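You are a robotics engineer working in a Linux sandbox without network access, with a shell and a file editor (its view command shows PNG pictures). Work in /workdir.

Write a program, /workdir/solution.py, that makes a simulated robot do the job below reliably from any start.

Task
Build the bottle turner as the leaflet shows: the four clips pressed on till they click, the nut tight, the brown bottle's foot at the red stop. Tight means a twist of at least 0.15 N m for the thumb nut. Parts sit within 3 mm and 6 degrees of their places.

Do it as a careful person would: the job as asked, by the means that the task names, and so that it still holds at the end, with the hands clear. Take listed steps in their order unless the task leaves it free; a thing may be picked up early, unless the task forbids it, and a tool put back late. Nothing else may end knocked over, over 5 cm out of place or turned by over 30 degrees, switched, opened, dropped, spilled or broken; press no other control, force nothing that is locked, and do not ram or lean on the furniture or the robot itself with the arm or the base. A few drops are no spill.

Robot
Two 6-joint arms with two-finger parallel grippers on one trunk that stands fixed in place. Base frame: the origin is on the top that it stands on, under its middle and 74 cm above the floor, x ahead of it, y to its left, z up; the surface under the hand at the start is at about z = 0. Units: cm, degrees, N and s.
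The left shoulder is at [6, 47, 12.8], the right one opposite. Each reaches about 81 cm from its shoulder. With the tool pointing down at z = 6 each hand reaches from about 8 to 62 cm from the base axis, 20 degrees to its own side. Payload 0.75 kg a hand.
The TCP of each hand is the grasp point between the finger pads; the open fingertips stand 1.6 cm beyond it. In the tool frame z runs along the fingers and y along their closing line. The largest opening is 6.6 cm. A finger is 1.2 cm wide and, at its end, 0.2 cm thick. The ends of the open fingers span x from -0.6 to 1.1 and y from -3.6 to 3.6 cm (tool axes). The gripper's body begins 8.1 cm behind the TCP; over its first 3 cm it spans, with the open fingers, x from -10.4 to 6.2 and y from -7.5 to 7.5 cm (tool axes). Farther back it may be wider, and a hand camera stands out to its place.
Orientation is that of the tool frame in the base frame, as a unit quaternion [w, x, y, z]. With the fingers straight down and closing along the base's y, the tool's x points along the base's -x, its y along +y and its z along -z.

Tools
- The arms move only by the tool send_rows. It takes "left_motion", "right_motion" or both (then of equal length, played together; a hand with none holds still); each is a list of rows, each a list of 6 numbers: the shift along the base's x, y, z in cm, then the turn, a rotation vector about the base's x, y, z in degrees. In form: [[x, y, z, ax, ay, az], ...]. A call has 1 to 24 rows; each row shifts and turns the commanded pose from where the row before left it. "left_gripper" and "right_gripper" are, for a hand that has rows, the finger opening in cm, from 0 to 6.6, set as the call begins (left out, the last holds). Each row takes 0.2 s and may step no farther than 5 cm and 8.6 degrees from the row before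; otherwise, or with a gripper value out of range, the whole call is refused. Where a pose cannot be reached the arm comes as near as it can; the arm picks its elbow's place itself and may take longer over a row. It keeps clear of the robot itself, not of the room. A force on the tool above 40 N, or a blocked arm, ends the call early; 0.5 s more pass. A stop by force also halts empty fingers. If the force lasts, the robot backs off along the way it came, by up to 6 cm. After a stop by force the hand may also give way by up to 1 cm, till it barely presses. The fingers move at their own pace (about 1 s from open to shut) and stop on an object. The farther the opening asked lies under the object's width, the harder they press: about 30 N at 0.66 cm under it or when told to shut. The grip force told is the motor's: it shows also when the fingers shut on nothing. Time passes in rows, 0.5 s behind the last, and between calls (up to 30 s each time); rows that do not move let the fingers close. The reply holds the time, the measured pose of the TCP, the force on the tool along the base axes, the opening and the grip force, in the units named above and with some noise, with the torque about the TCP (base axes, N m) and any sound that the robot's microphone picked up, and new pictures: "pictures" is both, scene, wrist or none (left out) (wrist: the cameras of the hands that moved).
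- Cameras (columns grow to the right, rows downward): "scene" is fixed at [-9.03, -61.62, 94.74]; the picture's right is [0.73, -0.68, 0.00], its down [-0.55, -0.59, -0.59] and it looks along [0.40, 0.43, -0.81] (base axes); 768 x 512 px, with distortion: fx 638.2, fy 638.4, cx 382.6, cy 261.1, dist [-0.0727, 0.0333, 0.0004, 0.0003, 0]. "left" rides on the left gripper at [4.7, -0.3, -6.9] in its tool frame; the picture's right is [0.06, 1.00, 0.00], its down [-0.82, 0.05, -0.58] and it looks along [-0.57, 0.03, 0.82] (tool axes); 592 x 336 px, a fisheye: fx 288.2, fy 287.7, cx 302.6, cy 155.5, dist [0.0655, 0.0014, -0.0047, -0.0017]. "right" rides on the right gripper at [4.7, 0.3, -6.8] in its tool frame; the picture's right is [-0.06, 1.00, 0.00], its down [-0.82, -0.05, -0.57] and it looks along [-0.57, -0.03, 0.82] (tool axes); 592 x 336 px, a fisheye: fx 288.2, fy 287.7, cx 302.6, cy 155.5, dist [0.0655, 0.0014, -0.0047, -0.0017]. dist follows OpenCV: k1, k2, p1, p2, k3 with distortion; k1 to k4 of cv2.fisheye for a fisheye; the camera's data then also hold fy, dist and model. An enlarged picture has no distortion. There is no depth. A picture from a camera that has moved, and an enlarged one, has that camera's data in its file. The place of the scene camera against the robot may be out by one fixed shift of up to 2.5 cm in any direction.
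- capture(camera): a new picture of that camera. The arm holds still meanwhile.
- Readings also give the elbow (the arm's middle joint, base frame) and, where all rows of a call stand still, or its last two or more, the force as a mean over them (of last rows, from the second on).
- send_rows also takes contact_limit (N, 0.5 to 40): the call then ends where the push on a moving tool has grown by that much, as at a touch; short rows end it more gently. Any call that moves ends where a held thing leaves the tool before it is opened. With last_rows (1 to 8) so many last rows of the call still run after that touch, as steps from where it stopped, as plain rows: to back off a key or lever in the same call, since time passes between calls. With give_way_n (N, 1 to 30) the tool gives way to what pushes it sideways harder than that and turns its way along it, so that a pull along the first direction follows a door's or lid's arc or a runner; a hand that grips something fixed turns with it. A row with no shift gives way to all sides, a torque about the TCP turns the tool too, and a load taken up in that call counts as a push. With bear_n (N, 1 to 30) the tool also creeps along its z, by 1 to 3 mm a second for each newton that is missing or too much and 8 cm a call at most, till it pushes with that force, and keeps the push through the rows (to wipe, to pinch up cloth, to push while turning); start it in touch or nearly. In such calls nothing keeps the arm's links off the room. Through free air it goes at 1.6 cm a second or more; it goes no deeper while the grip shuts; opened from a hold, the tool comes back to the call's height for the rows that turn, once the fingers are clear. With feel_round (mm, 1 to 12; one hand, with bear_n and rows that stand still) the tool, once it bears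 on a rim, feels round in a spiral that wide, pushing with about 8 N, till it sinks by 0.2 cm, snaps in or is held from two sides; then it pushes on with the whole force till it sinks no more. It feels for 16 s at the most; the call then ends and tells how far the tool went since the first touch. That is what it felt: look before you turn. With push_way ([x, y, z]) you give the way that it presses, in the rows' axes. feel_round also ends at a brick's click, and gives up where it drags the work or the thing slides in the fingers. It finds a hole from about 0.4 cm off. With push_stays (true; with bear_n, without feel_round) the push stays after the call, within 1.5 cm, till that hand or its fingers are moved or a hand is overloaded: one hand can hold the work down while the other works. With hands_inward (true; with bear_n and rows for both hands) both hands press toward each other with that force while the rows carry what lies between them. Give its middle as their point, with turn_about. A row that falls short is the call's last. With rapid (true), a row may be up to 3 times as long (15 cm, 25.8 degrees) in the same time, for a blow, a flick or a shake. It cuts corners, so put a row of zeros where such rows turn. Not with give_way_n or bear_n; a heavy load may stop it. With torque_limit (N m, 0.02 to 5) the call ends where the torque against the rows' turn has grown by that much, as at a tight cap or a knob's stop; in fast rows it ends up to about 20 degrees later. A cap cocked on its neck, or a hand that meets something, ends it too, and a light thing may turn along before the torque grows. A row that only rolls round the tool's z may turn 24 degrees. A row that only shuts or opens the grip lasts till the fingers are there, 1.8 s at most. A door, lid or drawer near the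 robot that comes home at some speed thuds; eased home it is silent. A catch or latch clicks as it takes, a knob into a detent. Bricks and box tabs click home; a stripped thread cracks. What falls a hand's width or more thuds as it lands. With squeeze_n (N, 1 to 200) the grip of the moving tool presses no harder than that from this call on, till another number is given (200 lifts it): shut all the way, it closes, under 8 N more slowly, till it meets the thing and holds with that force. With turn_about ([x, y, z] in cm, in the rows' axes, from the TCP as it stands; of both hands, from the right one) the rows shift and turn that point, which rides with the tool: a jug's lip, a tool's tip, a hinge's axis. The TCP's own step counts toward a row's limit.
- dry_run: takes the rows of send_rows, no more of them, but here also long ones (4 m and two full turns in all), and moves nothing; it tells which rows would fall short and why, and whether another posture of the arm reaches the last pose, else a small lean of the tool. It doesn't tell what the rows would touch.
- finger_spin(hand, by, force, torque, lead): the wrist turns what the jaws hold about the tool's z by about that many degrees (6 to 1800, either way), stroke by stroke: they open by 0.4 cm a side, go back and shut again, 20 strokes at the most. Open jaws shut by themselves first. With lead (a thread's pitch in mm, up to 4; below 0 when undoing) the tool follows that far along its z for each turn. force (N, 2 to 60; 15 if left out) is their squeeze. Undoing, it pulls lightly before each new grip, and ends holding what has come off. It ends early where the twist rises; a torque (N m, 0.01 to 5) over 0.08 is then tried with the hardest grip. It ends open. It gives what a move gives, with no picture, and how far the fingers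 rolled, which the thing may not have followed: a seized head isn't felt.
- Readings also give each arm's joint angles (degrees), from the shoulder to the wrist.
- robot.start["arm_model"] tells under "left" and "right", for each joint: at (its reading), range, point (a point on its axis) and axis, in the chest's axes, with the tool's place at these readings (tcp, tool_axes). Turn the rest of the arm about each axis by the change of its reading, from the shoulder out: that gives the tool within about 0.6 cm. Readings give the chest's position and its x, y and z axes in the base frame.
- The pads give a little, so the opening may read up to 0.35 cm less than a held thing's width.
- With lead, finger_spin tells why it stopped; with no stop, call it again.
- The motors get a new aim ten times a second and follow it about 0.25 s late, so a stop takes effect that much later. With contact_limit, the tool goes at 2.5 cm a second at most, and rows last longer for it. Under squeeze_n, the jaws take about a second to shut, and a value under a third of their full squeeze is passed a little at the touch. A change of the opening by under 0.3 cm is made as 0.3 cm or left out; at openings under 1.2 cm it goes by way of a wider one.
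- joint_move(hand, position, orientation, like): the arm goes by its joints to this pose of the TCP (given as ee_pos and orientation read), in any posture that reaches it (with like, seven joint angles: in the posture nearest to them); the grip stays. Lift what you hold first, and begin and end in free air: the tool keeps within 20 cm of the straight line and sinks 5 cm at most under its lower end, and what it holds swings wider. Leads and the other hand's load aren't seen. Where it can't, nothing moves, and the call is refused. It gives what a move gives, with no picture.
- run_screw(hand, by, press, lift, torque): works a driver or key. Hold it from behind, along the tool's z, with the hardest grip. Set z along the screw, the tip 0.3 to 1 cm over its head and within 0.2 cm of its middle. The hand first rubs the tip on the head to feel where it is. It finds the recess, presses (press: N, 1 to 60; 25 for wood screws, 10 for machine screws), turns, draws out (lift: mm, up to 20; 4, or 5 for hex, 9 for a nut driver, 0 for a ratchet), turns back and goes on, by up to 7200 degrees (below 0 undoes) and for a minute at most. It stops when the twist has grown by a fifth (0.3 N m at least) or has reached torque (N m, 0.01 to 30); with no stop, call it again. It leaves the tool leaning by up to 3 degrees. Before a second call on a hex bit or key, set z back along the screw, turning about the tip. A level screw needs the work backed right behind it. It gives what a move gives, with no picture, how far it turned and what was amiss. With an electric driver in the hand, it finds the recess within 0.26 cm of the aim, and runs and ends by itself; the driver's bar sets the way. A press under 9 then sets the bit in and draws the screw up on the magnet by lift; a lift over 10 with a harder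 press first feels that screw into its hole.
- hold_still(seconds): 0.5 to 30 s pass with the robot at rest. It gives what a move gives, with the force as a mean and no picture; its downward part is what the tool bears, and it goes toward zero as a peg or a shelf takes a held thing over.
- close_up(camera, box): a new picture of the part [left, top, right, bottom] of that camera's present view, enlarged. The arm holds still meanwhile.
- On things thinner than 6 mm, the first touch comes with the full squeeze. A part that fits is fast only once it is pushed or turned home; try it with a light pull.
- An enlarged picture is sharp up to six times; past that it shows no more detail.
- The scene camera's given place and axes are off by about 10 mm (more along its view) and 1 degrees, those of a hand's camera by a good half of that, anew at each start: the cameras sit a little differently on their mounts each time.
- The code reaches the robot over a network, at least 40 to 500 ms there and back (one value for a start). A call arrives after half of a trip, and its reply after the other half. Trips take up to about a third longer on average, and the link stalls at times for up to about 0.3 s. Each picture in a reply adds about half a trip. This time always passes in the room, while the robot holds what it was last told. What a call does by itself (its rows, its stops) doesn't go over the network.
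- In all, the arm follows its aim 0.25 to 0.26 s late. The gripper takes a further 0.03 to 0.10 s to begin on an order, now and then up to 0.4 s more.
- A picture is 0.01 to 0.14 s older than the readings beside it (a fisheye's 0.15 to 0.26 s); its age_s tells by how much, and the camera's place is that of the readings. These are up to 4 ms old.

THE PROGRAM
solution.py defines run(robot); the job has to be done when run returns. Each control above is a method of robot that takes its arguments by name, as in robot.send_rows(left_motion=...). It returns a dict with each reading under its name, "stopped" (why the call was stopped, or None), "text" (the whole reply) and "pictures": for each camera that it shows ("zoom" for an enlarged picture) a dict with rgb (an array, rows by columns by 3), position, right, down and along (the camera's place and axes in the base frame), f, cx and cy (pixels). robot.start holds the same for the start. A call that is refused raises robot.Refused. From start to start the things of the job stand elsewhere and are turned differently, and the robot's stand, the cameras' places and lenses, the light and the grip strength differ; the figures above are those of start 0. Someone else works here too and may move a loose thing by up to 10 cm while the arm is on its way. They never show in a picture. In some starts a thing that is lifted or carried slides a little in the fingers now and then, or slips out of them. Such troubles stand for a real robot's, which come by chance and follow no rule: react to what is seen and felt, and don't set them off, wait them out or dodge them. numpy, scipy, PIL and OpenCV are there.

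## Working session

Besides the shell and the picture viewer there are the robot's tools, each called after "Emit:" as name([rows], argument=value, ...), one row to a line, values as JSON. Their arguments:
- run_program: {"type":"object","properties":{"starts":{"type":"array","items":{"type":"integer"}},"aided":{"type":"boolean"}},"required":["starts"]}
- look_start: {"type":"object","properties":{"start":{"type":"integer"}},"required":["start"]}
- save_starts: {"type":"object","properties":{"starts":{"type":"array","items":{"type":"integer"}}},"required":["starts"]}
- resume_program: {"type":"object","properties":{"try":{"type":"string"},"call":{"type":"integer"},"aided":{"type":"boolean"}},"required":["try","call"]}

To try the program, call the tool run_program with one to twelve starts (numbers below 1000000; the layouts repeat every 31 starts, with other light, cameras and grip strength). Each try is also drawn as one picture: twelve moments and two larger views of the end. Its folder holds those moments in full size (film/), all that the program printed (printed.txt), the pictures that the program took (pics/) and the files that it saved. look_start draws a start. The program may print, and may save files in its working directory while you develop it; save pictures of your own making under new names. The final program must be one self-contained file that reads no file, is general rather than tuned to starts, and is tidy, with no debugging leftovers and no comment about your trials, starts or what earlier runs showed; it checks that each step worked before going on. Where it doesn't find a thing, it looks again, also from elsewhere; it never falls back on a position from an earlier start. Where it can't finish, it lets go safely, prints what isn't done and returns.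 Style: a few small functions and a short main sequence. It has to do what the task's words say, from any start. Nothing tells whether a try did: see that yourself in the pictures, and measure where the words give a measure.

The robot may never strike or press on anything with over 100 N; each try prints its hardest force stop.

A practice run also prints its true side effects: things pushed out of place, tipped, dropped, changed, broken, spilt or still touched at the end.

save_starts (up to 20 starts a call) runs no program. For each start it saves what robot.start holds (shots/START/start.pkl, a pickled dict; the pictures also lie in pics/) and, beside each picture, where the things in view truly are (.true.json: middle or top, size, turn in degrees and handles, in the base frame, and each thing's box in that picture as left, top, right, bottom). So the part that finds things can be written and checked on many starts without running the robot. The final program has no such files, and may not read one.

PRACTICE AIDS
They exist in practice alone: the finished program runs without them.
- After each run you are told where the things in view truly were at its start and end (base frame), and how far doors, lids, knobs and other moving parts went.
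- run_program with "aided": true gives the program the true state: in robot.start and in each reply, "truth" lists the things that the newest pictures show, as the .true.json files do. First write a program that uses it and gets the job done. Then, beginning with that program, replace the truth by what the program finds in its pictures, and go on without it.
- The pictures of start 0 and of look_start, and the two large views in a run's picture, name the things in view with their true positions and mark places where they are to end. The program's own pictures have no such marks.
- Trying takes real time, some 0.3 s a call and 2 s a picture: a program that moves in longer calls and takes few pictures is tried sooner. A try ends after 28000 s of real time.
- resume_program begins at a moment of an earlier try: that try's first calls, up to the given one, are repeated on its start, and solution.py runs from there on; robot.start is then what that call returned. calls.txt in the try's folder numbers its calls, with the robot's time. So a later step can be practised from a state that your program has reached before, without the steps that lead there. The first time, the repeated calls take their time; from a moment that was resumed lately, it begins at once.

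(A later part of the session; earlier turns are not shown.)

```bash
cd /workdir && cat src/c_parts.py src/d_arm.py
```

```text
# ---------------------------------------------------------------- the hand and the parts


def fingers(width):
    pieces = []
    for way in (1, -1):
        sections = [(-8, -2.7, 2.6, 0.9, 3.0), (-5.5, -2.8, 3.0, 0.7, 2.9), (-3, -1.86, 1.69, 0.45, 2.16),
                    (1.55, -0.21, 0.78, 0, 0.165)]
        rings = [rect(x1 - x0, y1 - y0, z, (x0 + x1) / 2, way * (width + y0 + y1) / 2) for z, x0, x1, y0, y1 in sections]
        pieces += [loft("", rings[:3]), loft("black", rings[2:])]
    return pieces


class Kind:
    """A kind of thing: its shape and colour, how it lies ready, and how it is gripped.

    symmetry is the turn about z that leaves it as it was; each grip is a point, a heading and a width,
    and spare grips only serve to move it on the table;
    depth is how far it goes down into its seat, on a slant along its x, and under at most that push;
    play is its shift and turn there; anchor is the height at which it bears the next part;
    support is what it lies ready on.
    """

    def __init__(self, name, *pieces, step=0.15, colour="", rest=0, symmetry=180, grips=(), spare_grips=(), depth=1.2,
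                 slant=0, push=16, play=(0.04, 1), anchor=0, support=()):
        self.name, self.shape, self.colour, self.rests = name, Shape(step, *pieces), colour, [at(rest)]
        self.symmetry, self.grips, self.spare_grips = symmetry, list(grips), list(spare_grips)
        self.depth, self.slant, self.push, self.play, self.anchor = depth, slant, push, play, anchor
        self.turns = [about_z(turn) for turn in range(0, 360, symmetry)]
        self.support = support and Kind("support", *support, step=2)


def at(z, turn=(0, 0, 0)):
    return frame((0, 0, z), turn)


BLOCK_HOLES = [(3.4, 0.6), (3.4, -4.6), (-13.4, 0.6), (-13.4, -4.6)]
STAND = [turned("", [(7, -0.5), (7, 2)])]
BASE = Kind("base",
            loft("", [rect(32, 16, z, radius=0.8) for z in (0, 2.4)]),
            loft("", [rect(4.2, 3.8, z, 7.8, 5.5, 0.3) for z in (2.4, 4.6)]),
            rim("lit wood", rect(32, 16, 2.4, radius=0.8), hole=False),
            rim("lit wood", rect(4.2, 3.8, 4.6, 7.8, 5.5, 0.3), hole=False),
            *(rim("lit wood", ring) for ring in [rect(1.46, 2.26, 2.4, x, y) for x, y in BLOCK_HOLES] + [
                circle(1.48, 2.4, -11, -2), rect(9.12, 5.72, 2.4, 10, -2), rect(2.26, 1.86, 4.6, 7.8, 5.5)]),
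            step=0.25, colour="wood", symmetry=360)
PEG = Kind("stop peg", turned("any", [(1.4, 0), (1.4, 5.8)]), turned("red", [(1.8, 5.8), (1.8, 8.25), (1.5, 8.4)]),
           colour="red", rest=0.5, symmetry=20, grips=[((0, 0, 6.7), 0, 1.8)], support=STAND)
BLOCK = Kind("bearing block", loft("green", [rect(1.3, 2.1, 0), rect(1.4, 2.2, 0.05), rect(1.4, 2.2, 3.8)]),
             *(loft("green", [rect(1.4, 0.665, z, 0, way * 0.7675) for z in (3.8, 4.79)] + [rect(1.4, 0.41, 5, 0, way * 0.8)])
               for way in (1, -1)),
             colour="green", grips=[((0, 0, 3), 0, 2.2), ((0, 0, 3), 90, 1.4)], anchor=4.2)
ROLLER = Kind("roller", turned("black", [(2.65, -7.6), (2.8, -7.52), (2.8, 7.52), (2.65, 7.6)], ALONG_X),
              turned("any", [(0.8, -9.1), (0.8, 9.1)], ALONG_X),
              step=0.3, colour="black", rest=2.3, grips=[((0, 0, -0.45), 0, 2.8)], depth=2.2,
              support=[box("", (-10.5, -5, -2.3), (10.5, 5, -1.6)), box("", (7.8, -5, -1.6), (9.1, 5, 0.5)),
                       box("", (-9.1, -5, -1.6), (-7.8, 5, 0.5))])
CLIP = Kind("clip", loft("orange", [rect(1.4, 2.9, 1.1), rect(1.4, 2.9, 1.35), rect(1.3, 2.8, 1.4)]),
            box("orange", (-0.7, 1.12, 0), (0.7, 1.45, 1.1)), box("orange", (-0.7, -1.45, 0), (0.7, -1.12, 1.1)),
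            colour="orange", grips=[((0, 0, 0.8), 0, 2.9)], depth=1.1,
            spare_grips=[((0, y, 0.85), 90, 1.4) for y in (-1.1, 1.1)])
POST = Kind("hopper post", box("brown", (-1.1, -0.9, 0), (1.1, 0.9, 11.6)),
            loft("any", [rect(1.2, 1.2, 11.6), rect(1.2, 1.2, 12.55), rect(0.9, 0.9, 12.7)]),
            turned("any", [(0.6, 12.7), (0.6, 13.28), (0.48, 13.4)]),
            colour="brown", rest=0.5, grips=[((0, 0, 8.5), 0, 1.8), ((0, 0, 8.5), 90, 2.2)], depth=3.4,
            anchor=12.2, support=STAND)
PAN = Kind("catch pan", loft("", [rect(9, 5.6, z, radius=0.43) for z in (0, 3)]),
           rim("white", rect(9, 5.6, 3, radius=0.43), hole=False), rim("white", rect(8.44, 5.04, 3, radius=0.2)),
           colour="white", grips=[((0, 0, 2.1), 0, 5.6)])
BOTTLE = Kind("bottle",
              turned("glass", [(4.8, -10), (5.8, -9.35), (5.8, 0.65), (5.5, 1.3), (2.9, 3.6), (2.5, 8.6), (2.6, 10)], ALONG_X),
              band("blue", 5.55, 1.2, -1), band("blue", 4.05, 2.54, 1),
              step=0.3, colour="glass", rest=3.7, symmetry=360, grips=[((-2, 0, -0.5), turn, 5.8) for turn in (0, 180)],
              depth=3.7, slant=0.2, push=0, support=[box("", (-11.5, -4, -3.7), (1, 4, -2.8))])
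ARM = Kind("hopper arm", loft("blue", [rect(3, 10.7, z, 0, -3.85, 0.6) for z in (-0.6, 0.6)]),
           rim("lit blue", rect(1.3, 1.3, 0.6)), rim("lit blue", circle(1.95, 0.6, 0, -7.5)),
           colour="blue", rest=0.6, symmetry=360, grips=[((0, -0.5, 0.15), turn, 3) for turn in (90, 270)],
           spare_grips=[((0, y, 0.15), turn, 3) for y in (-4, -7) for turn in (90, 270)], depth=2, play=(0.15, (5, 1, 3)))
NUT = Kind("thumb nut", turned("yellow", [(2.55, 0), (2.52, 1.35)]), turned("", [(1.36, 1.35), (1.36, 1.74), (0.7, 1.87)]),
           rim("any", circle(1.36, 1.7)),
           colour="yellow", symmetry=20, grips=[((0, 0, 0.85), 0, 2.5)], depth=0.2, push=4)
HOPPER = Kind("hopper", turned("", [(1.8, 0), (1.8, 2.6)]), turned("yellow", [(2.8, 2.6), (5, 4.8), (5, 6.4)]),
              colour="yellow", rest=0.5, symmetry=20, grips=[((0, 0, 5.3), 0, 5)], depth=2, push=4, support=STAND)
LEAFLET = Kind("leaflet", loft("paper", [rect(0.2, 42.2, z) for z in (0, 30.3)], about_y(30)), step=0.5)
EASEL = Kind("easel", loft("", [rect(20, 45, 0, 8.8), rect(3, 45, 27.5, 16)]), step=3)
PEDESTAL = Kind("pedestal", turned("", [(20, 0), (23, 3), (23, 8), (15, 12), (12, 18)]), step=5)
POLE = Kind("pole", turned("", [(10, 0), (10, 60)]), step=20)


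# ---------------------------------------------------------------- the arms


GIVE = np.array([0.8, 0.24, 0.23, 1.4, 1.5, 3])  # how many degrees each joint gives under 1 N m
PAD = np.array([0.28, 0, 1.1])  # the point near the fingertips that grips


class Setback(Exception):
    """Something went wrong that a new look and a new try may mend."""


def pointing(place, heading=0, lean=0):
    """A tool pose that points down, then leans its wrist back from the heading, toward its camera."""
    return frame(place) @ about_z(heading) @ about_y(180 - lean)


def drag(joints):
    """By how many degrees each joint sags under its command, and by how many friction holds it back."""
    _, upper, elbow, twist, bend, _ = np.radians(joints)
    fore = upper + elbow
    weight = 0.92 * np.sin(upper) + 0.6 * np.sin(fore)
    sag = [0, 1.3 * weight, 0.37 * np.sin(fore), -0.5 * np.sin(twist) * np.sin(bend) * np.sin(fore),
           0.6 * (np.cos(twist) * np.cos(bend) * np.sin(fore) + np.sin(bend) * np.cos(fore)), 0]
    return np.array(sag), np.array([0.18, 0.5 + 0.55 * abs(weight), 0.45, 0.2, 0.2, 0.2])


class Arm:
    """One arm's kinematics, and moves that allow for the friction and sag of its joints."""

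    def __init__(self, robot, side):
        self.robot, self.side = robot, side
        model = robot.start["arm_model"][side]
        chain = np.array([model["point"][k] for k in (1, 3, 5)] + [model["tcp"]])
        self.shoulder = chain[0] + robot.start["chest position"]
        self.links = np.linalg.norm(np.diff(chain, axis=0), axis=1)
        self.heard = ""
        self.note(robot.start)
        self.limits = np.delete(model["range"], 2, 0).T
        self.limits[:, 1:3] += self.joints[1:3] - np.array(model["at"])[[1, 3]]
        self.command, self.command_known = moved(self.reading, (0, 0, 1)), False
        self.lag = np.zeros((6, 2))  # what drag() misses: a part that is steady and one that goes with the direction
        self.doubt = np.tile(np.diag([0.15, 0.1]) ** 2, (6, 1, 1))

    def forward(self, joints):
        """The poses of the elbow, the wrist and the tool."""
        waist, shoulder, elbow, twist, bend, roll = joints
        upper, fore, hand = (frame((0, 0, length)) for length in self.links)
        at_elbow = frame(self.shoulder) @ about_z(waist) @ about_y(shoulder) @ upper @ about_y(elbow)
        return at_elbow, at_elbow @ fore, at_elbow @ fore @ about_z(twist) @ about_y(bend) @ about_z(roll) @ hand

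    def inverse(self, pose):
        """Joint angles for a tool pose; beyond its reach the arm is left straight."""
        upper, fore, hand = self.links
        wrist = pose[:3, 3] - hand * pose[:3, 2] - self.shoulder
        elbow = np.arccos(np.clip((wrist @ wrist - upper ** 2 - fore ** 2) / (2 * upper * fore), -1, 1))
        shoulder = (np.arctan2(np.hypot(*wrist[:2]), wrist[2])
                    - np.arctan2(fore * np.sin(elbow), upper + fore * np.cos(elbow)))
        waist, shoulder, elbow = np.degrees([np.arctan2(wrist[1], wrist[0]), shoulder, elbow])
        rest = (about_z(waist) @ about_y(shoulder + elbow)).T @ pose
        return np.r_[waist, shoulder, elbow, np.degrees([np.arctan2(rest[1, 2], rest[0, 2]),
                                                         np.arccos(np.clip(rest[2, 2], -1, 1)),
                                                         np.arctan2(rest[2, 1], -rest[2, 0])])]

    def note(self, reply):
        self.reply = reply
        self.reading = frame(reply[self.side + "_ee_pos"])
        self.reading[:3, :3] = Rotation.from_quat(np.roll(reply[self.side + "_orientation"], -1)).as_matrix()
        self.joints = self.inverse(self.reading)
        self.width = reply[self.side + "_gripper_width"]
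        self.listen(reply)

    def listen(self, reply):
        self.heard += " ".join(line for line in reply["text"].splitlines() if "heard" in line)

    def slack(self):
        """The command that holds the arm where it is."""
        return self.forward(self.joints - drag(self.joints)[0])[2]

    def yielding(self, joints, push):
        """How far the joints give when the fingertips bear down with this force."""
        heights = [apply(self.forward(joints + step)[2], PAD)[2] for step in np.eye(7, 6) * 0.01]
        return GIVE * push * np.degrees(heights[6] - np.array(heights[:6]))

    def send(self, rows, width=None, **options):
        if width is not None:
            options[self.side + "_gripper"] = float(width)
        for first in range(0, len(rows), 24):
            motion = [[float(x) for x in row] for row in rows[first:first + 24]]
            self.note(self.robot.send_rows(**{self.side + "_motion": motion}, **options))
            for row in motion:
                self.command = moved(self.command, row[:3], row[3:])
            if self.reply["stopped"]:
                self.command, self.command_known = self.slack(), False
                return

    def pin_command(self):
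        """In free air, make the commanded pose a known one again."""
        if not self.command_known:
            pose = self.slack()
            orientation = np.roll(Rotation.from_matrix(pose[:3, :3]).as_quat(), 1)
            self.note(self.robot.joint_move(hand=self.side, position=pose[:3, 3].tolist(), orientation=orientation.tolist()))
            self.command, self.command_known = pose, True

    def follow(self, path, free=True, push=0, **options):
        """Go through joint angles, each commanded ahead by the lag expected for its direction and the push."""
        rows, command, last, way = [], self.command, self.joints, np.zeros(6)
        travel = abs(path[-1] - self.joints).max()
        self.lag[:, 0] *= 0.6 if travel > 20 else 1
        for joints in path:
            way = np.where(abs(joints - last) > 0.04, np.sign(joints - last), way)
            sag, friction = drag(joints)
            aim = joints - sag + self.lag[:, 0] + way * (friction + self.lag[:, 1])
            step = gap(command, self.forward(aim + (self.yielding(joints, push) if push else 0))[2])
            count = int(max(np.linalg.norm(step[:3]) / 4.9, np.linalg.norm(step[3:]) / 8.5)) + 1
            rows += [step / count] * count
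            command, last = moved(command, step[:3], step[3:]), joints
        self.send(rows, **options)
        self.doubt += np.diag([0.08 + 0.003 * min(travel, 30), 0.01]) ** 2
        if free and self.command_known and not self.reply["stopped"]:
            self.learn(way, (last - self.joints).clip(-1, 1))

    def learn(self, way, short):
        for k in np.flatnonzero(way):
            mix = np.array([1, way[k]])
            gain = self.doubt[k] @ mix / (mix @ self.doubt[k] @ mix + 0.1 ** 2)
            self.lag[k] = (self.lag[k] + gain * short[k]).clip(-0.8, 0.8)
            self.doubt[k] -= np.outer(gain, mix @ self.doubt[k])
```

```bash
cd /workdir && cat src/e_find.py src/f_hand.py src/g_bench.py
```

```text
# ---------------------------------------------------------------- finding things


def colour_cast(data):
    """The camera's tint on the grey table: the commonest tint that is near grey."""
    red, green, blue = cv2.split(np.log(cv2.GaussianBlur(np.asarray(data["rgb"], np.float32), (0, 0), 2) + 6))
    tints = np.dstack([red - green, blue - green])[:len(green) // 2][green[:len(green) // 2] > 4.3]
    cast = np.median(tints[tints[:, 0] - tints[:, 1] < np.percentile(tints[:, 0] - tints[:, 1], 60)], 0)
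    for _ in range(3):
        cast = np.median(tints[np.linalg.norm(tints - cast, axis=1) < 0.08], 0)
    return cast


def candidates(picture, kind, covers, blur, count, riders=()):
    """Fits of the kind at the likely places of a picture; blur is the doubt in the camera's pose, riders sit on the thing."""
    for rest in kind.rests:
        points = apply(rest, kind.shape.points[np.isin(kind.shape.colour, [kind.colour, "lit " + kind.colour])])
        low, high = np.percentile(points, [1, 99], axis=0)
        size, middle = high - low, (high + low) / 2
        heights = middle[2] + (np.linspace(-0.25, 0.4, 4) * size[2] if size[2] > 2 * max(size[:2]) else np.zeros(1))
        for x, y, heading in places(picture, kind.colour, size[:2], heights, covers, count):
            step, doubt = (180, 4) if max(size[:2]) > 4 else (45, 14)
            guesses = [frame((x, y, 0)) @ about_z(heading + turn) @ frame(-middle * [1, 1, 0]) @ rest
                       for turn in range(0, kind.symmetry, step)]
            fits = []
            for guess in guesses:
                cov = spread(guess, frame(guess[:3, 3]), (0.5, 0.5, 0.1), (0.1, 0.1, doubt))
                own = [(kind.support.shape, guess)] if kind.support and rest is kind.rests[0] else []
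                own += [(rider.kind.shape, guess @ rider.seat) for rider in riders]
                fits.append(fit(picture, kind.shape, guess, cov + spread(guess, picture.pose, 0.2 * blur, blur), covers + own))
            yield max(fits, key=lambda found: found.score)


# ---------------------------------------------------------------- the hands and their cameras


WIDE, NEAR = [60, 0, 540, 336], [110, 0, 490, 336]  # parts of a hand camera's view
OPEN = 6.6
BODY = np.concatenate([np.stack(np.meshgrid(*(np.linspace(a, b, int((b - a) / 2.2) + 2) for a, b in spans)), -1).reshape(-1, 3)
                       for spans in [((-3.2, 3.2), (-8, 8), (-11.5, -7.6)), ((2.5, 6.7), (-1.7, 1.7), (-10.5, -7.4)),
                                     ((-13.5, -4), (-3.1, 3.1), (-15, -7.6)), ((-4.5, 4.5), (-3.5, 3.5), (-22, -13))]])


@lru_cache(None)
def finger_shape(width, step=0.1):
    return Shape(step, *fingers(width))


def camera_pose(data):
    return from_axes([data["right"], data["down"], data["along"]], data["position"])


class Hand(Arm):
    """An arm with its gripper and camera; its poses are corrected by the joints' offsets."""

    def __init__(self, robot, side):
        super().__init__(robot, side)
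        self.sign = 1 if side == "left" else -1
        self.offsets = np.zeros(6)
        self.told_mount = self.mount = inv(self.reading) @ camera_pose(robot.start["pictures"][side])
        self.cast = self.load = self.hold = self.held_width = None

    @property
    def pose(self):
        return self.forward(self.joints + self.offsets)[2]

    def solve(self, pose):
        return self.inverse(pose) - self.offsets

    def send(self, rows, **options):
        super().send(rows, **options)
        if self.load and self.width < self.held_width - 1:
            thing, self.load = self.load, None
            print("LOST", thing.kind.name, (self.pose @ self.hold)[:3, 3], self.reply["stopped"], self.heard)
            thing.pose = self.pose @ self.hold
            thing.lose()
            raise Setback(f"the {thing.kind.name} slipped out of the fingers")

    def strain(self, joints):
        """A cost that grows near the joints' limits and the arm's singular postures."""
        low, high = np.maximum(self.limits[0], [-175, -175, 14, -175, 8, -175]), self.limits[1]
        room = np.minimum(joints - low, high - joints)
        return np.inf if room.min() < 2 else np.sum(np.clip(1 - room / [25, 15, 30, 25, 25, 25], 0, 1) ** 2) + (joints[5] / 400) ** 2

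    def points(self, joints, width):
        """Points on the hand and under the forearm."""
        elbow, wrist, tool = self.forward(joints + self.offsets)
        forearm = np.linspace(elbow[:3, 3], wrist[:3, 3], 12) - [0, 0, 4]
        return np.r_[apply(tool, np.r_[finger_shape(round(width, 1), 0.7).points, BODY]), forearm]

    def look(self, pose=None):
        """A wide picture, or a narrower one if this pose lies well within it and no big load fills it."""
        near = (pose is not None and unit((inv(self.pose @ self.mount) @ pose)[:3, 3])[2] > 0.88
                and not (self.load and self.width > 4))
        reply = self.robot.close_up(camera=self.side, box=NEAR if near else WIDE)
        self.listen(reply)
        data = reply["pictures"]["zoom"]
        self.joints = self.inverse(camera_pose(data) @ inv(self.told_mount))
        if self.cast is None:
            self.cast = colour_cast(data)
            self.find_mount(Picture(data, self.mount, self.cast))
        picture = Picture(data, self.pose @ self.mount, self.cast)
        picture.fingers = [(finger_shape(round(self.width, 1)), self.pose)]
        if self.load:
            picture.fingers.append((self.load.kind.shape, self.sight_load(picture)))
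        return picture

    def find_mount(self, picture):
        """Measure where the camera sits against the open fingers."""
        cov = spread(np.eye(4), self.mount, (0.35, 0.35, 0.5), 0.6)
        found = max((fit(picture, finger_shape(OPEN), frame(self.mount[:3, 2] * depth), cov)
                     for depth in (-1.8, -0.9, 0, 0.9, 1.8)), key=lambda each: each.score)
        found = fit(picture, finger_shape(OPEN), found.pose, cov)
        if found.share > 0.7:
            self.mount = inv(found.pose) @ self.mount

    def sight_load(self, picture):
        """Measure how the load sits in the fingers; it may have slid down or turned."""
        def attempt(drop, shift, turn):
            guess = moved(self.pose @ self.hold, (0, 0, -drop))
            cov = spread(guess, self.pose @ frame(PAD), (shift, 0.08, shift), (1, turn, 1.5))
            return fit(picture, self.load.kind.shape, guess, cov, picture.fingers)

        found = attempt(0, 0.15, 2)
        drops = (0.3, 1.1, 1.9, 2.7) if self.load.kind.shape.high[2] > 4 else (0.3,)
        slid = max((attempt(drop, 0.4, 8) for drop in drops), key=lambda each: each.score)
        print("held %.2f %.2f %d" % (found.score, slid.score, found.seen), gap(self.hold, inv(self.pose) @ found.pose), gap(found.pose, slid.pose) if slid.score > found.score + 0.03 else "")
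        self.load.pose = (slid if slid.score > found.score + 0.07 else found).pose
        self.hold = inv(self.pose) @ self.load.pose
        return self.load.pose

    def grip(self, width):
        self.send(np.zeros((2, 6)), squeeze_n=200, width=width)

    def glide(self, pose, step=1.0, **options):
        """Go to a pose in a straight line."""
        start, way = self.pose, gap(self.pose, pose)
        count = int(max(np.linalg.norm(way[:3]) / step, np.linalg.norm(way[3:]) / 4)) + 1
        parts = np.minimum(np.arange(1, count + 2) / count, 1)
        self.follow([self.solve(moved(start, part * way[:3], part * way[3:])) for part in parts], **options)

    def settle(self, pose, within, point, tries=4):
        """Go to a pose, and correct it till this point of the tool stands over its place."""
        for k in range(tries):
            miss = apply(pose, point) - apply(self.pose, point)
            if np.linalg.norm(miss * [1, 1, 0.6]) < within and abs(gap(self.pose, pose)[3:]).max() < 1:
                break
            self.glide(pose)
            if self.reply["stopped"] or k > 0 and np.linalg.norm(gap(self.pose, pose)[:3]) > 0.8:
                raise Setback("the hand was held up on its way")
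        print("  settle", k, apply(pose, point) - apply(self.pose, point))


# ---------------------------------------------------------------- the bench: what is where, and ways round it


WALLS = np.array([72, 73])
BACK = 6  # how far behind a grip the hand pauses to look
LEANS = range(-54, 61, 6)
STROKE = 60  # the hand turns the nut from this many degrees before its goal to as many after it
DETOURS = [np.array([0, -rise, rise * pull, 0, 0, 0]) for rise in (0, 5, 10, 16, 24, 34) for pull in (0, 0.8)[:1 + (rise > 0)]]
STOCK = {BOTTLE: 1, HOPPER: 1, PEG: 1, POST: 1, ARM: 1, NUT: 1, PAN: 1, ROLLER: 2, BLOCK: 4, CLIP: 4}


class Thing:
    """pose is None while it isn't found; home is where its support stands; seat is its place on the base, once fitted."""

    def __init__(self, kind, pose=None):
        self.kind, self.pose, self.home, self.seat, self.score = kind, pose, None, None, 0
        self.last_place, self.failed_grasps, self.snapped = None, [], False

    def lose(self):
        self.last_place, self.pose, self.seat, self.score = self.pose[:3, 3], None, None, 0


# One way to take a thing: the hand, the turn that suits it, and the tool's pose on the thing so turned.
Plan = namedtuple("Plan", "cost hand thing turn grasp width", defaults=[None] * 5)


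def opening(width, play):
    return min(width + play, OPEN)


class Bench:
    def __init__(self, robot):
        self.hands = [Hand(robot, side) for side in ("left", "right")]
        self.things = [Thing(PEDESTAL, frame(hand.shoulder * [1, 1, 0])) for hand in self.hands] + [Thing(POLE, frame())]
        self.base, self.easel = Thing(BASE), Thing(EASEL)
        self.things += [self.base, self.easel] + [Thing(kind) for kind in STOCK for _ in range(STOCK[kind])]

    def loose(self, *kinds):
        return [thing for thing in self.things if thing.kind in kinds and thing.seat is None]

    def fitted(self):
        return [thing for thing in self.things if thing.seat is not None]

    def shapes(self, *skip):
        return ([(thing.kind.shape, thing.pose) for thing in self.things if thing.pose is not None and thing not in skip]
                + [(thing.kind.support.shape, thing.home) for thing in self.things if thing.home is not None])

    def shift_base(self, pose):
        self.base.pose = pose
        for thing in self.fitted():
            thing.pose = pose @ thing.seat

    def covers(self, picture, *skip):
        return picture.fingers + self.shapes(*skip)

    def clearances(self, points, skip):
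        """How near the points come to the table, the walls and each thing."""
        gaps = [points[:, 2].min(), (WALLS - abs(points[:, :2])).min()]
        for shape, pose in self.shapes(skip):
            local = apply(inv(pose), points)
            near = local[((local > shape.low - 4) & (local < shape.high + 4)).all(1)]
            if len(near):
                gaps.append(shape.distance(near).min())
        return np.array(gaps)

    def effort(self, hand, pose, width, rise, skip):
        """The cost of working at a tool pose: the arm's strain and the hand's nearness to things."""
        postures = [hand.solve(each) for each in (pose, pose @ at(-BACK), moved(pose, (0, 0, rise)))]
        cost = sum(hand.strain(joints) for joints in postures)
        for joints in postures:
            if cost < np.inf:
                gaps = self.clearances(hand.points(joints, width), skip)
                cost += np.sum(np.clip(1 - gaps / 1.2, 0, 1) ** 2) if gaps.min() > 0.05 else np.inf
        return cost

    def put_efforts(self, hand, thing, goal, grasp, width):
        """The effort at the goal for each turn that leaves the thing as it is; the nut's is that of a whole stroke."""
        kind = thing.kind
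        efforts = [self.effort(hand, goal @ turn @ grasp, opening(width, 0.8), kind.depth + 2, thing) for turn in kind.turns]
        steps = STROKE // kind.symmetry if kind is NUT else 0
        return np.mean([np.roll(efforts, step) for step in range(-steps, steps + 1)], 0)

    def plan(self, thing, start, goal, grips):
        """The easiest way to take the thing from the start to the goal."""
        kind, best = thing.kind, Plan(np.inf)
        for lean, hand, (point, heading, width) in product(sorted(LEANS, key=abs), self.hands, grips):
            grasp = pointing(point, heading, lean) @ frame(-PAD)
            cost = ((lean - 3) / 30) ** 2 + sum(np.exp(-20 * abs(grasp - failed)[:3, :3].max() ** 2) for failed in thing.failed_grasps)
            if cost >= best.cost:
                continue
            takes = [self.effort(hand, start @ turn @ grasp, opening(width, 1.6), 1, thing) for turn in kind.turns]
            cost += 0.7 * min(takes)
            if cost < best.cost:
                cost += min(self.put_efforts(hand, thing, goal, grasp, width))
            if cost < best.cost:
                best = Plan(cost, hand, thing, kind.turns[np.argmin(takes)], grasp, width)
        return best

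    def free_spots(self, thing):
        """Resting poses on the table with room round them."""
        points = thing.kind.shape.points[::9]
        for x, y, heading in product((16, 24, 32, 40), range(-36, 37, 9), range(0, 360, 90)):
            pose = frame((x, y, 0), (0, 0, heading)) @ thing.kind.rests[0]
            if heading < thing.kind.symmetry and self.clearances(apply(pose, points), thing)[1:].min() > 3.9:
                yield pose

    def risk(self, hand, joints):
        """A cost that is over 20 where the hand or its load would hit something, or the arm can't go."""
        points = hand.points(joints, hand.width)
        if hand.load:
            points = np.r_[points, apply(hand.forward(joints + hand.offsets)[2] @ hand.hold, hand.load.kind.shape.points[::9])]
        gaps = self.clearances(points, hand.load)
        return np.sum(np.clip(1 - gaps / 4, 0, 2) ** 2 + 20 * (gaps < 0.3)) + min(hand.strain(joints) / 4, 20)

    def swing(self, hand, pose, **options):
        """Go to a pose by the joints, in an arch that clears what is known."""
        hand.pin_command()
        start, end = hand.joints, hand.solve(pose)

        def path(detour, count):
            phase = np.linspace(0, np.pi, count + 1)[1:, None]
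            return start + (1 - np.cos(phase)) / 2 * (end - start) + np.sin(phase) * detour

        detour = min(DETOURS, key=lambda each: 0.01 * abs(each).sum() + sum(self.risk(hand, joints) for joints in path(each, 16)[:-1]))
        count = int(np.max((abs(end - start) / 2 + abs(detour)) * np.pi / [4, 4, 5, 7, 7, 7])) + 3
        hand.follow([*path(detour, count), end], **options)
        if hand.reply["stopped"]:
            raise Setback("the hand was held up on its way")
```

```bash
cd /workdir && cat src/h_survey.py src/j_main.py
```

```text
# ---------------------------------------------------------------- the survey


FAINT, CLEAR = 0.42, 0.58  # scores of a fit that may be, and of one that surely is, the thing looked for
# x, y, z, heading and lean of the left hand where it looks for things; the right hand's are their mirror image
OUTLOOKS = [(24, 28, 28, -20, -20), (37, 33, 26, 0, 15), (28, 22, 26, 25, -15), (30, 44, 26, -50, -10), (24, 10, 26, -30, -15),
            (40, 20, 24, 10, 10), (38, 50, 24, 0, 10)]
BASE_OUTLOOKS = [(26, 8, 26, -10, 5), (22, 2, 22, 20, 20), (33, 14, 22, -65, 15), (24, 0, 30, 0, 0), (28, -8, 28, -20, 15),
                 (26, 18, 30, -40, 0)]


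def levelled(pose, kind):
    """The pose that a thing of this kind has when it rests there."""
    def upright(rest):
        link = pose @ inv(rest)
        return frame((*link[:2, 3], 0), (0, 0, heading_of(link))) @ rest
    return min(map(upright, kind.rests), key=lambda each: np.linalg.norm(gap(each, pose) * [1, 1, 1, 0.05, 0.05, 0.05]))


def sight(picture, thing, covers, shift, turn, blur=0.4):
    """Fit a thing near where it is thought to be; blur is the doubt in the camera's pose."""
    cov = (spread(thing.pose, frame(thing.pose[:3, 3]), (shift, shift, 0.05), (0.2, 0.2, turn))
           + spread(thing.pose, picture.pose, 0.4 * blur, blur))
    return fit(picture, thing.kind.shape, thing.pose, cov, covers)


def outlook(hand, x, y, z, heading, lean):
    return pointing((x, hand.sign * y, z), hand.sign * heading, lean)


def calibrate(bench, views):
    """Fit the offsets of all joints, and the base's place, to views of the base."""
    def misses(x):
        base, found = frame((x[0], x[1], 0), (0, 0, x[2])), [x[3:] / np.tile([1, 0.6, 0.5, 2.5, 1, 1.7], 2)]
        for hand, joints, tool in views:
            offsets = x[3:9] if hand.sign > 0 else x[9:]
            found.append(gap(hand.forward(joints + offsets)[2], base @ tool) / np.repeat([0.12, 0.25], 3))
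        return np.concatenate(found)

    start = np.r_[gap(np.eye(4), bench.base.pose)[[0, 1, 5]], np.zeros(12)]
    result = least_squares(misses, start, loss="soft_l1", f_scale=2)
    x = result.x
    print("calib", x.round(2), np.abs(result.fun[12:]).reshape(-1, 6).max(1).round(1))
    bench.base.pose = frame((x[0], x[1], 0), (0, 0, x[2]))
    bench.hands[0].offsets, bench.hands[1].offsets = x[3:9], x[9:]


def park(bench, hand):
    bench.swing(hand, outlook(hand, 24, 40, 27, -20, 0))


def make_way(bench, hand):
    """Park the other hand, unless it already stands high on its own side."""
    for other in bench.hands:
        if other is not hand and (other.sign * other.pose[1, 3] < 27 or other.pose[2, 3] < 22):
            park(bench, other)


def base_sightings(bench, hand, blur):
    """Look for the base from one outlook after another; gives each picture that shows it, and its pose there."""
    for view in BASE_OUTLOOKS:
        shift = (0, 0, 0) if bench.base.pose is None else bench.base.pose[:3, 3] - [33, 0, 0]
        bench.swing(hand, moved(outlook(hand, *view), shift))
        picture = hand.look()
        found = max(candidates(picture, BASE, picture.fingers, blur, 3, bench.fitted()),
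                    key=lambda each: each.share * (each.seen > 300), default=None)
        print("base?", hand.side, found and (round(found.share, 2), round(found.seen), gap(np.eye(4), found.pose)))
        if found and found.share > 0.7 and found.seen > 300:
            yield picture, found.pose


def survey_base(bench):
    """Find the base and the leaflet behind it, and calibrate both arms on the base."""
    views, leaflets = [], []
    for hand in bench.hands:
        bench.swing(hand, outlook(hand, *OUTLOOKS[0]))
    for hand in bench.hands:
        hand.look()
        for picture, base in islice(base_sightings(bench, hand, 2.5), 3):
            views.append((hand, hand.joints, inv(base) @ hand.pose))
            guess = frame((51.5, base[1, 3], 0))
            leaflet = fit(picture, LEAFLET.shape, guess, spread(guess, guess, (2.5, 4, 0.5), (1, 2, 5)), picture.fingers)
            leaflets.append((leaflet.score * leaflet.whole, inv(base) @ leaflet.pose))
            if bench.base.pose is None:
                bench.base.pose, bench.easel.pose = levelled(base, BASE), guess
        park(bench, hand)
    if len({view[0] for view in views}) < 2:
        raise Setback("the base isn't found")
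    calibrate(bench, views)
    bench.easel.pose = levelled(bench.base.pose @ max(leaflets, key=lambda each: each[0])[1], EASEL)
    print("leaflet", [round(each[0], 2) for each in leaflets], gap(np.eye(4), bench.easel.pose))


def scan(bench, picture, kind):
    """Enter the loose things of this kind that the picture shows."""
    things = bench.loose(kind)
    covers = picture.fingers + [each for each in bench.shapes(*things) if not kind.support or each[0] is not kind.support.shape]
    for found in candidates(picture, kind, covers, 0.5, len(things) + 2):
        score, points = found.score * min(1, 0.35 + found.whole), apply(found.pose, kind.shape.points[::7])
        twins = [thing for thing in things if thing.pose is not None and kind.shape.distance(apply(inv(thing.pose), points)).min() < 0]
        thing = min(twins or things, key=lambda each: each.score)
        if score > max(thing.score, FAINT):
            thing.pose, thing.score = levelled(found.pose, kind), score
            thing.home = thing.pose if kind.support else None


def overlook(hand, point, distance):
    """A tool pose from which the hand's camera sees the table round this point."""
    heading = np.degrees(np.arctan2(*(point - hand.shoulder)[1::-1]))
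    poses = {lean: pointing((*point[:2], 0), heading, lean) @ at(-distance) for lean in range(-20, 61, 10)}
    return poses[min(poses, key=lambda lean: hand.strain(hand.solve(poses[lean])) + ((lean + 10) / 40) ** 2)]


def search(bench, kinds):
    """Look where lost things last were, then from one outlook after another, till all are clearly seen."""
    views = []
    for thing in bench.loose(*kinds):
        if thing.pose is None and thing.last_place is not None:
            hand = min(bench.hands, key=lambda each: np.linalg.norm(each.shoulder - thing.last_place))
            views += [(hand, overlook(hand, thing.last_place, distance)) for distance in (20, 28)]
    views += [(hand, outlook(hand, *view)) for view in OUTLOOKS for hand in bench.hands]
    for k, (hand, pose) in enumerate(views):
        make_way(bench, hand)
        bench.swing(hand, pose, width=OPEN)
        picture = hand.look()
        for kind in kinds:
            if any(thing.score < 0.75 for thing in bench.loose(kind)):
                scan(bench, picture, kind)
        print("scan", k, hand.side, [round(thing.score * 100) for thing in bench.loose(*kinds)])
        if all(thing.score > CLEAR for thing in bench.loose(*kinds)):
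            return


def find_base(bench):
    """Look for the base anew, with a hand that is free."""
    hand = min(bench.hands, key=lambda each: 100 * bool(each.load) + abs(each.pose[1, 3]))
    make_way(bench, hand)
    for _, base in islice(base_sightings(bench, hand, 0.5), 1):
        bench.shift_base(levelled(base, BASE))
    park(bench, hand)


# ---------------------------------------------------------------- the job


class GiveUp(Exception):
    """A step failed time after time."""


def persist(bench, step, *arguments):
    """Do a step; after a setback lift the hands clear and try again."""
    for attempt in range(8):
        try:
            for hand in bench.hands:
                if attempt and hand.pose[2, 3] < 20:
                    hand.glide(moved(hand.pose, (0, 0, 5)), free=False)
            return step(bench, *arguments)
        except Setback as setback:
            print(f"Setback: {setback}.")
            reason = str(setback)
    raise GiveUp(reason)


def build(bench):
    base = bench.base
    blocks = [persist(bench, mount, BLOCK, base, frame((x, y, 1.2))) for x, y in BLOCK_HOLES]
    persist(bench, mount, PEG, base, frame((-11, -2, 1.2)))
    for y in (0.6, -4.6):
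        persist(bench, mount, ROLLER, base, frame((-5, y, 5.4)))
    for block in reversed(blocks):
        clip = persist(bench, mount, CLIP, block, at(4.2))
        persist(bench, press, clip, block)
    persist(bench, mount, PAN, base, frame((10, -2, 1.2)))
    post = persist(bench, mount, POST, base, frame((7.8, 5.5, 1.2)))
    persist(bench, mount, BOTTLE, base, frame((-0.1, -2, 8.8)))
    arm = persist(bench, mount, ARM, post, at(12.2))
    nut = persist(bench, mount, NUT, arm, at(1.15), engage)
    persist(bench, tighten, nut, arm)
    persist(bench, mount, HOPPER, arm, frame((0, -7.5, -2)))


def withdraw(bench):
    """Put down what is held, and park both hands."""
    for hand in bench.hands:
        try:
            if hand.load:
                put_aside(bench, hand)
            park(bench, hand)
        except Setback as setback:
            print(f"While withdrawing, {setback}.")


def run(robot):
    bench = Bench(robot)
    try:
        persist(bench, survey_base)
        persist(bench, search, list(STOCK))
        build(bench)
    except GiveUp as reason:
        print(f"Not done: {reason}. Still to fit:", ", ".join(thing.kind.name for thing in bench.loose(*STOCK)))
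    withdraw(bench)
```

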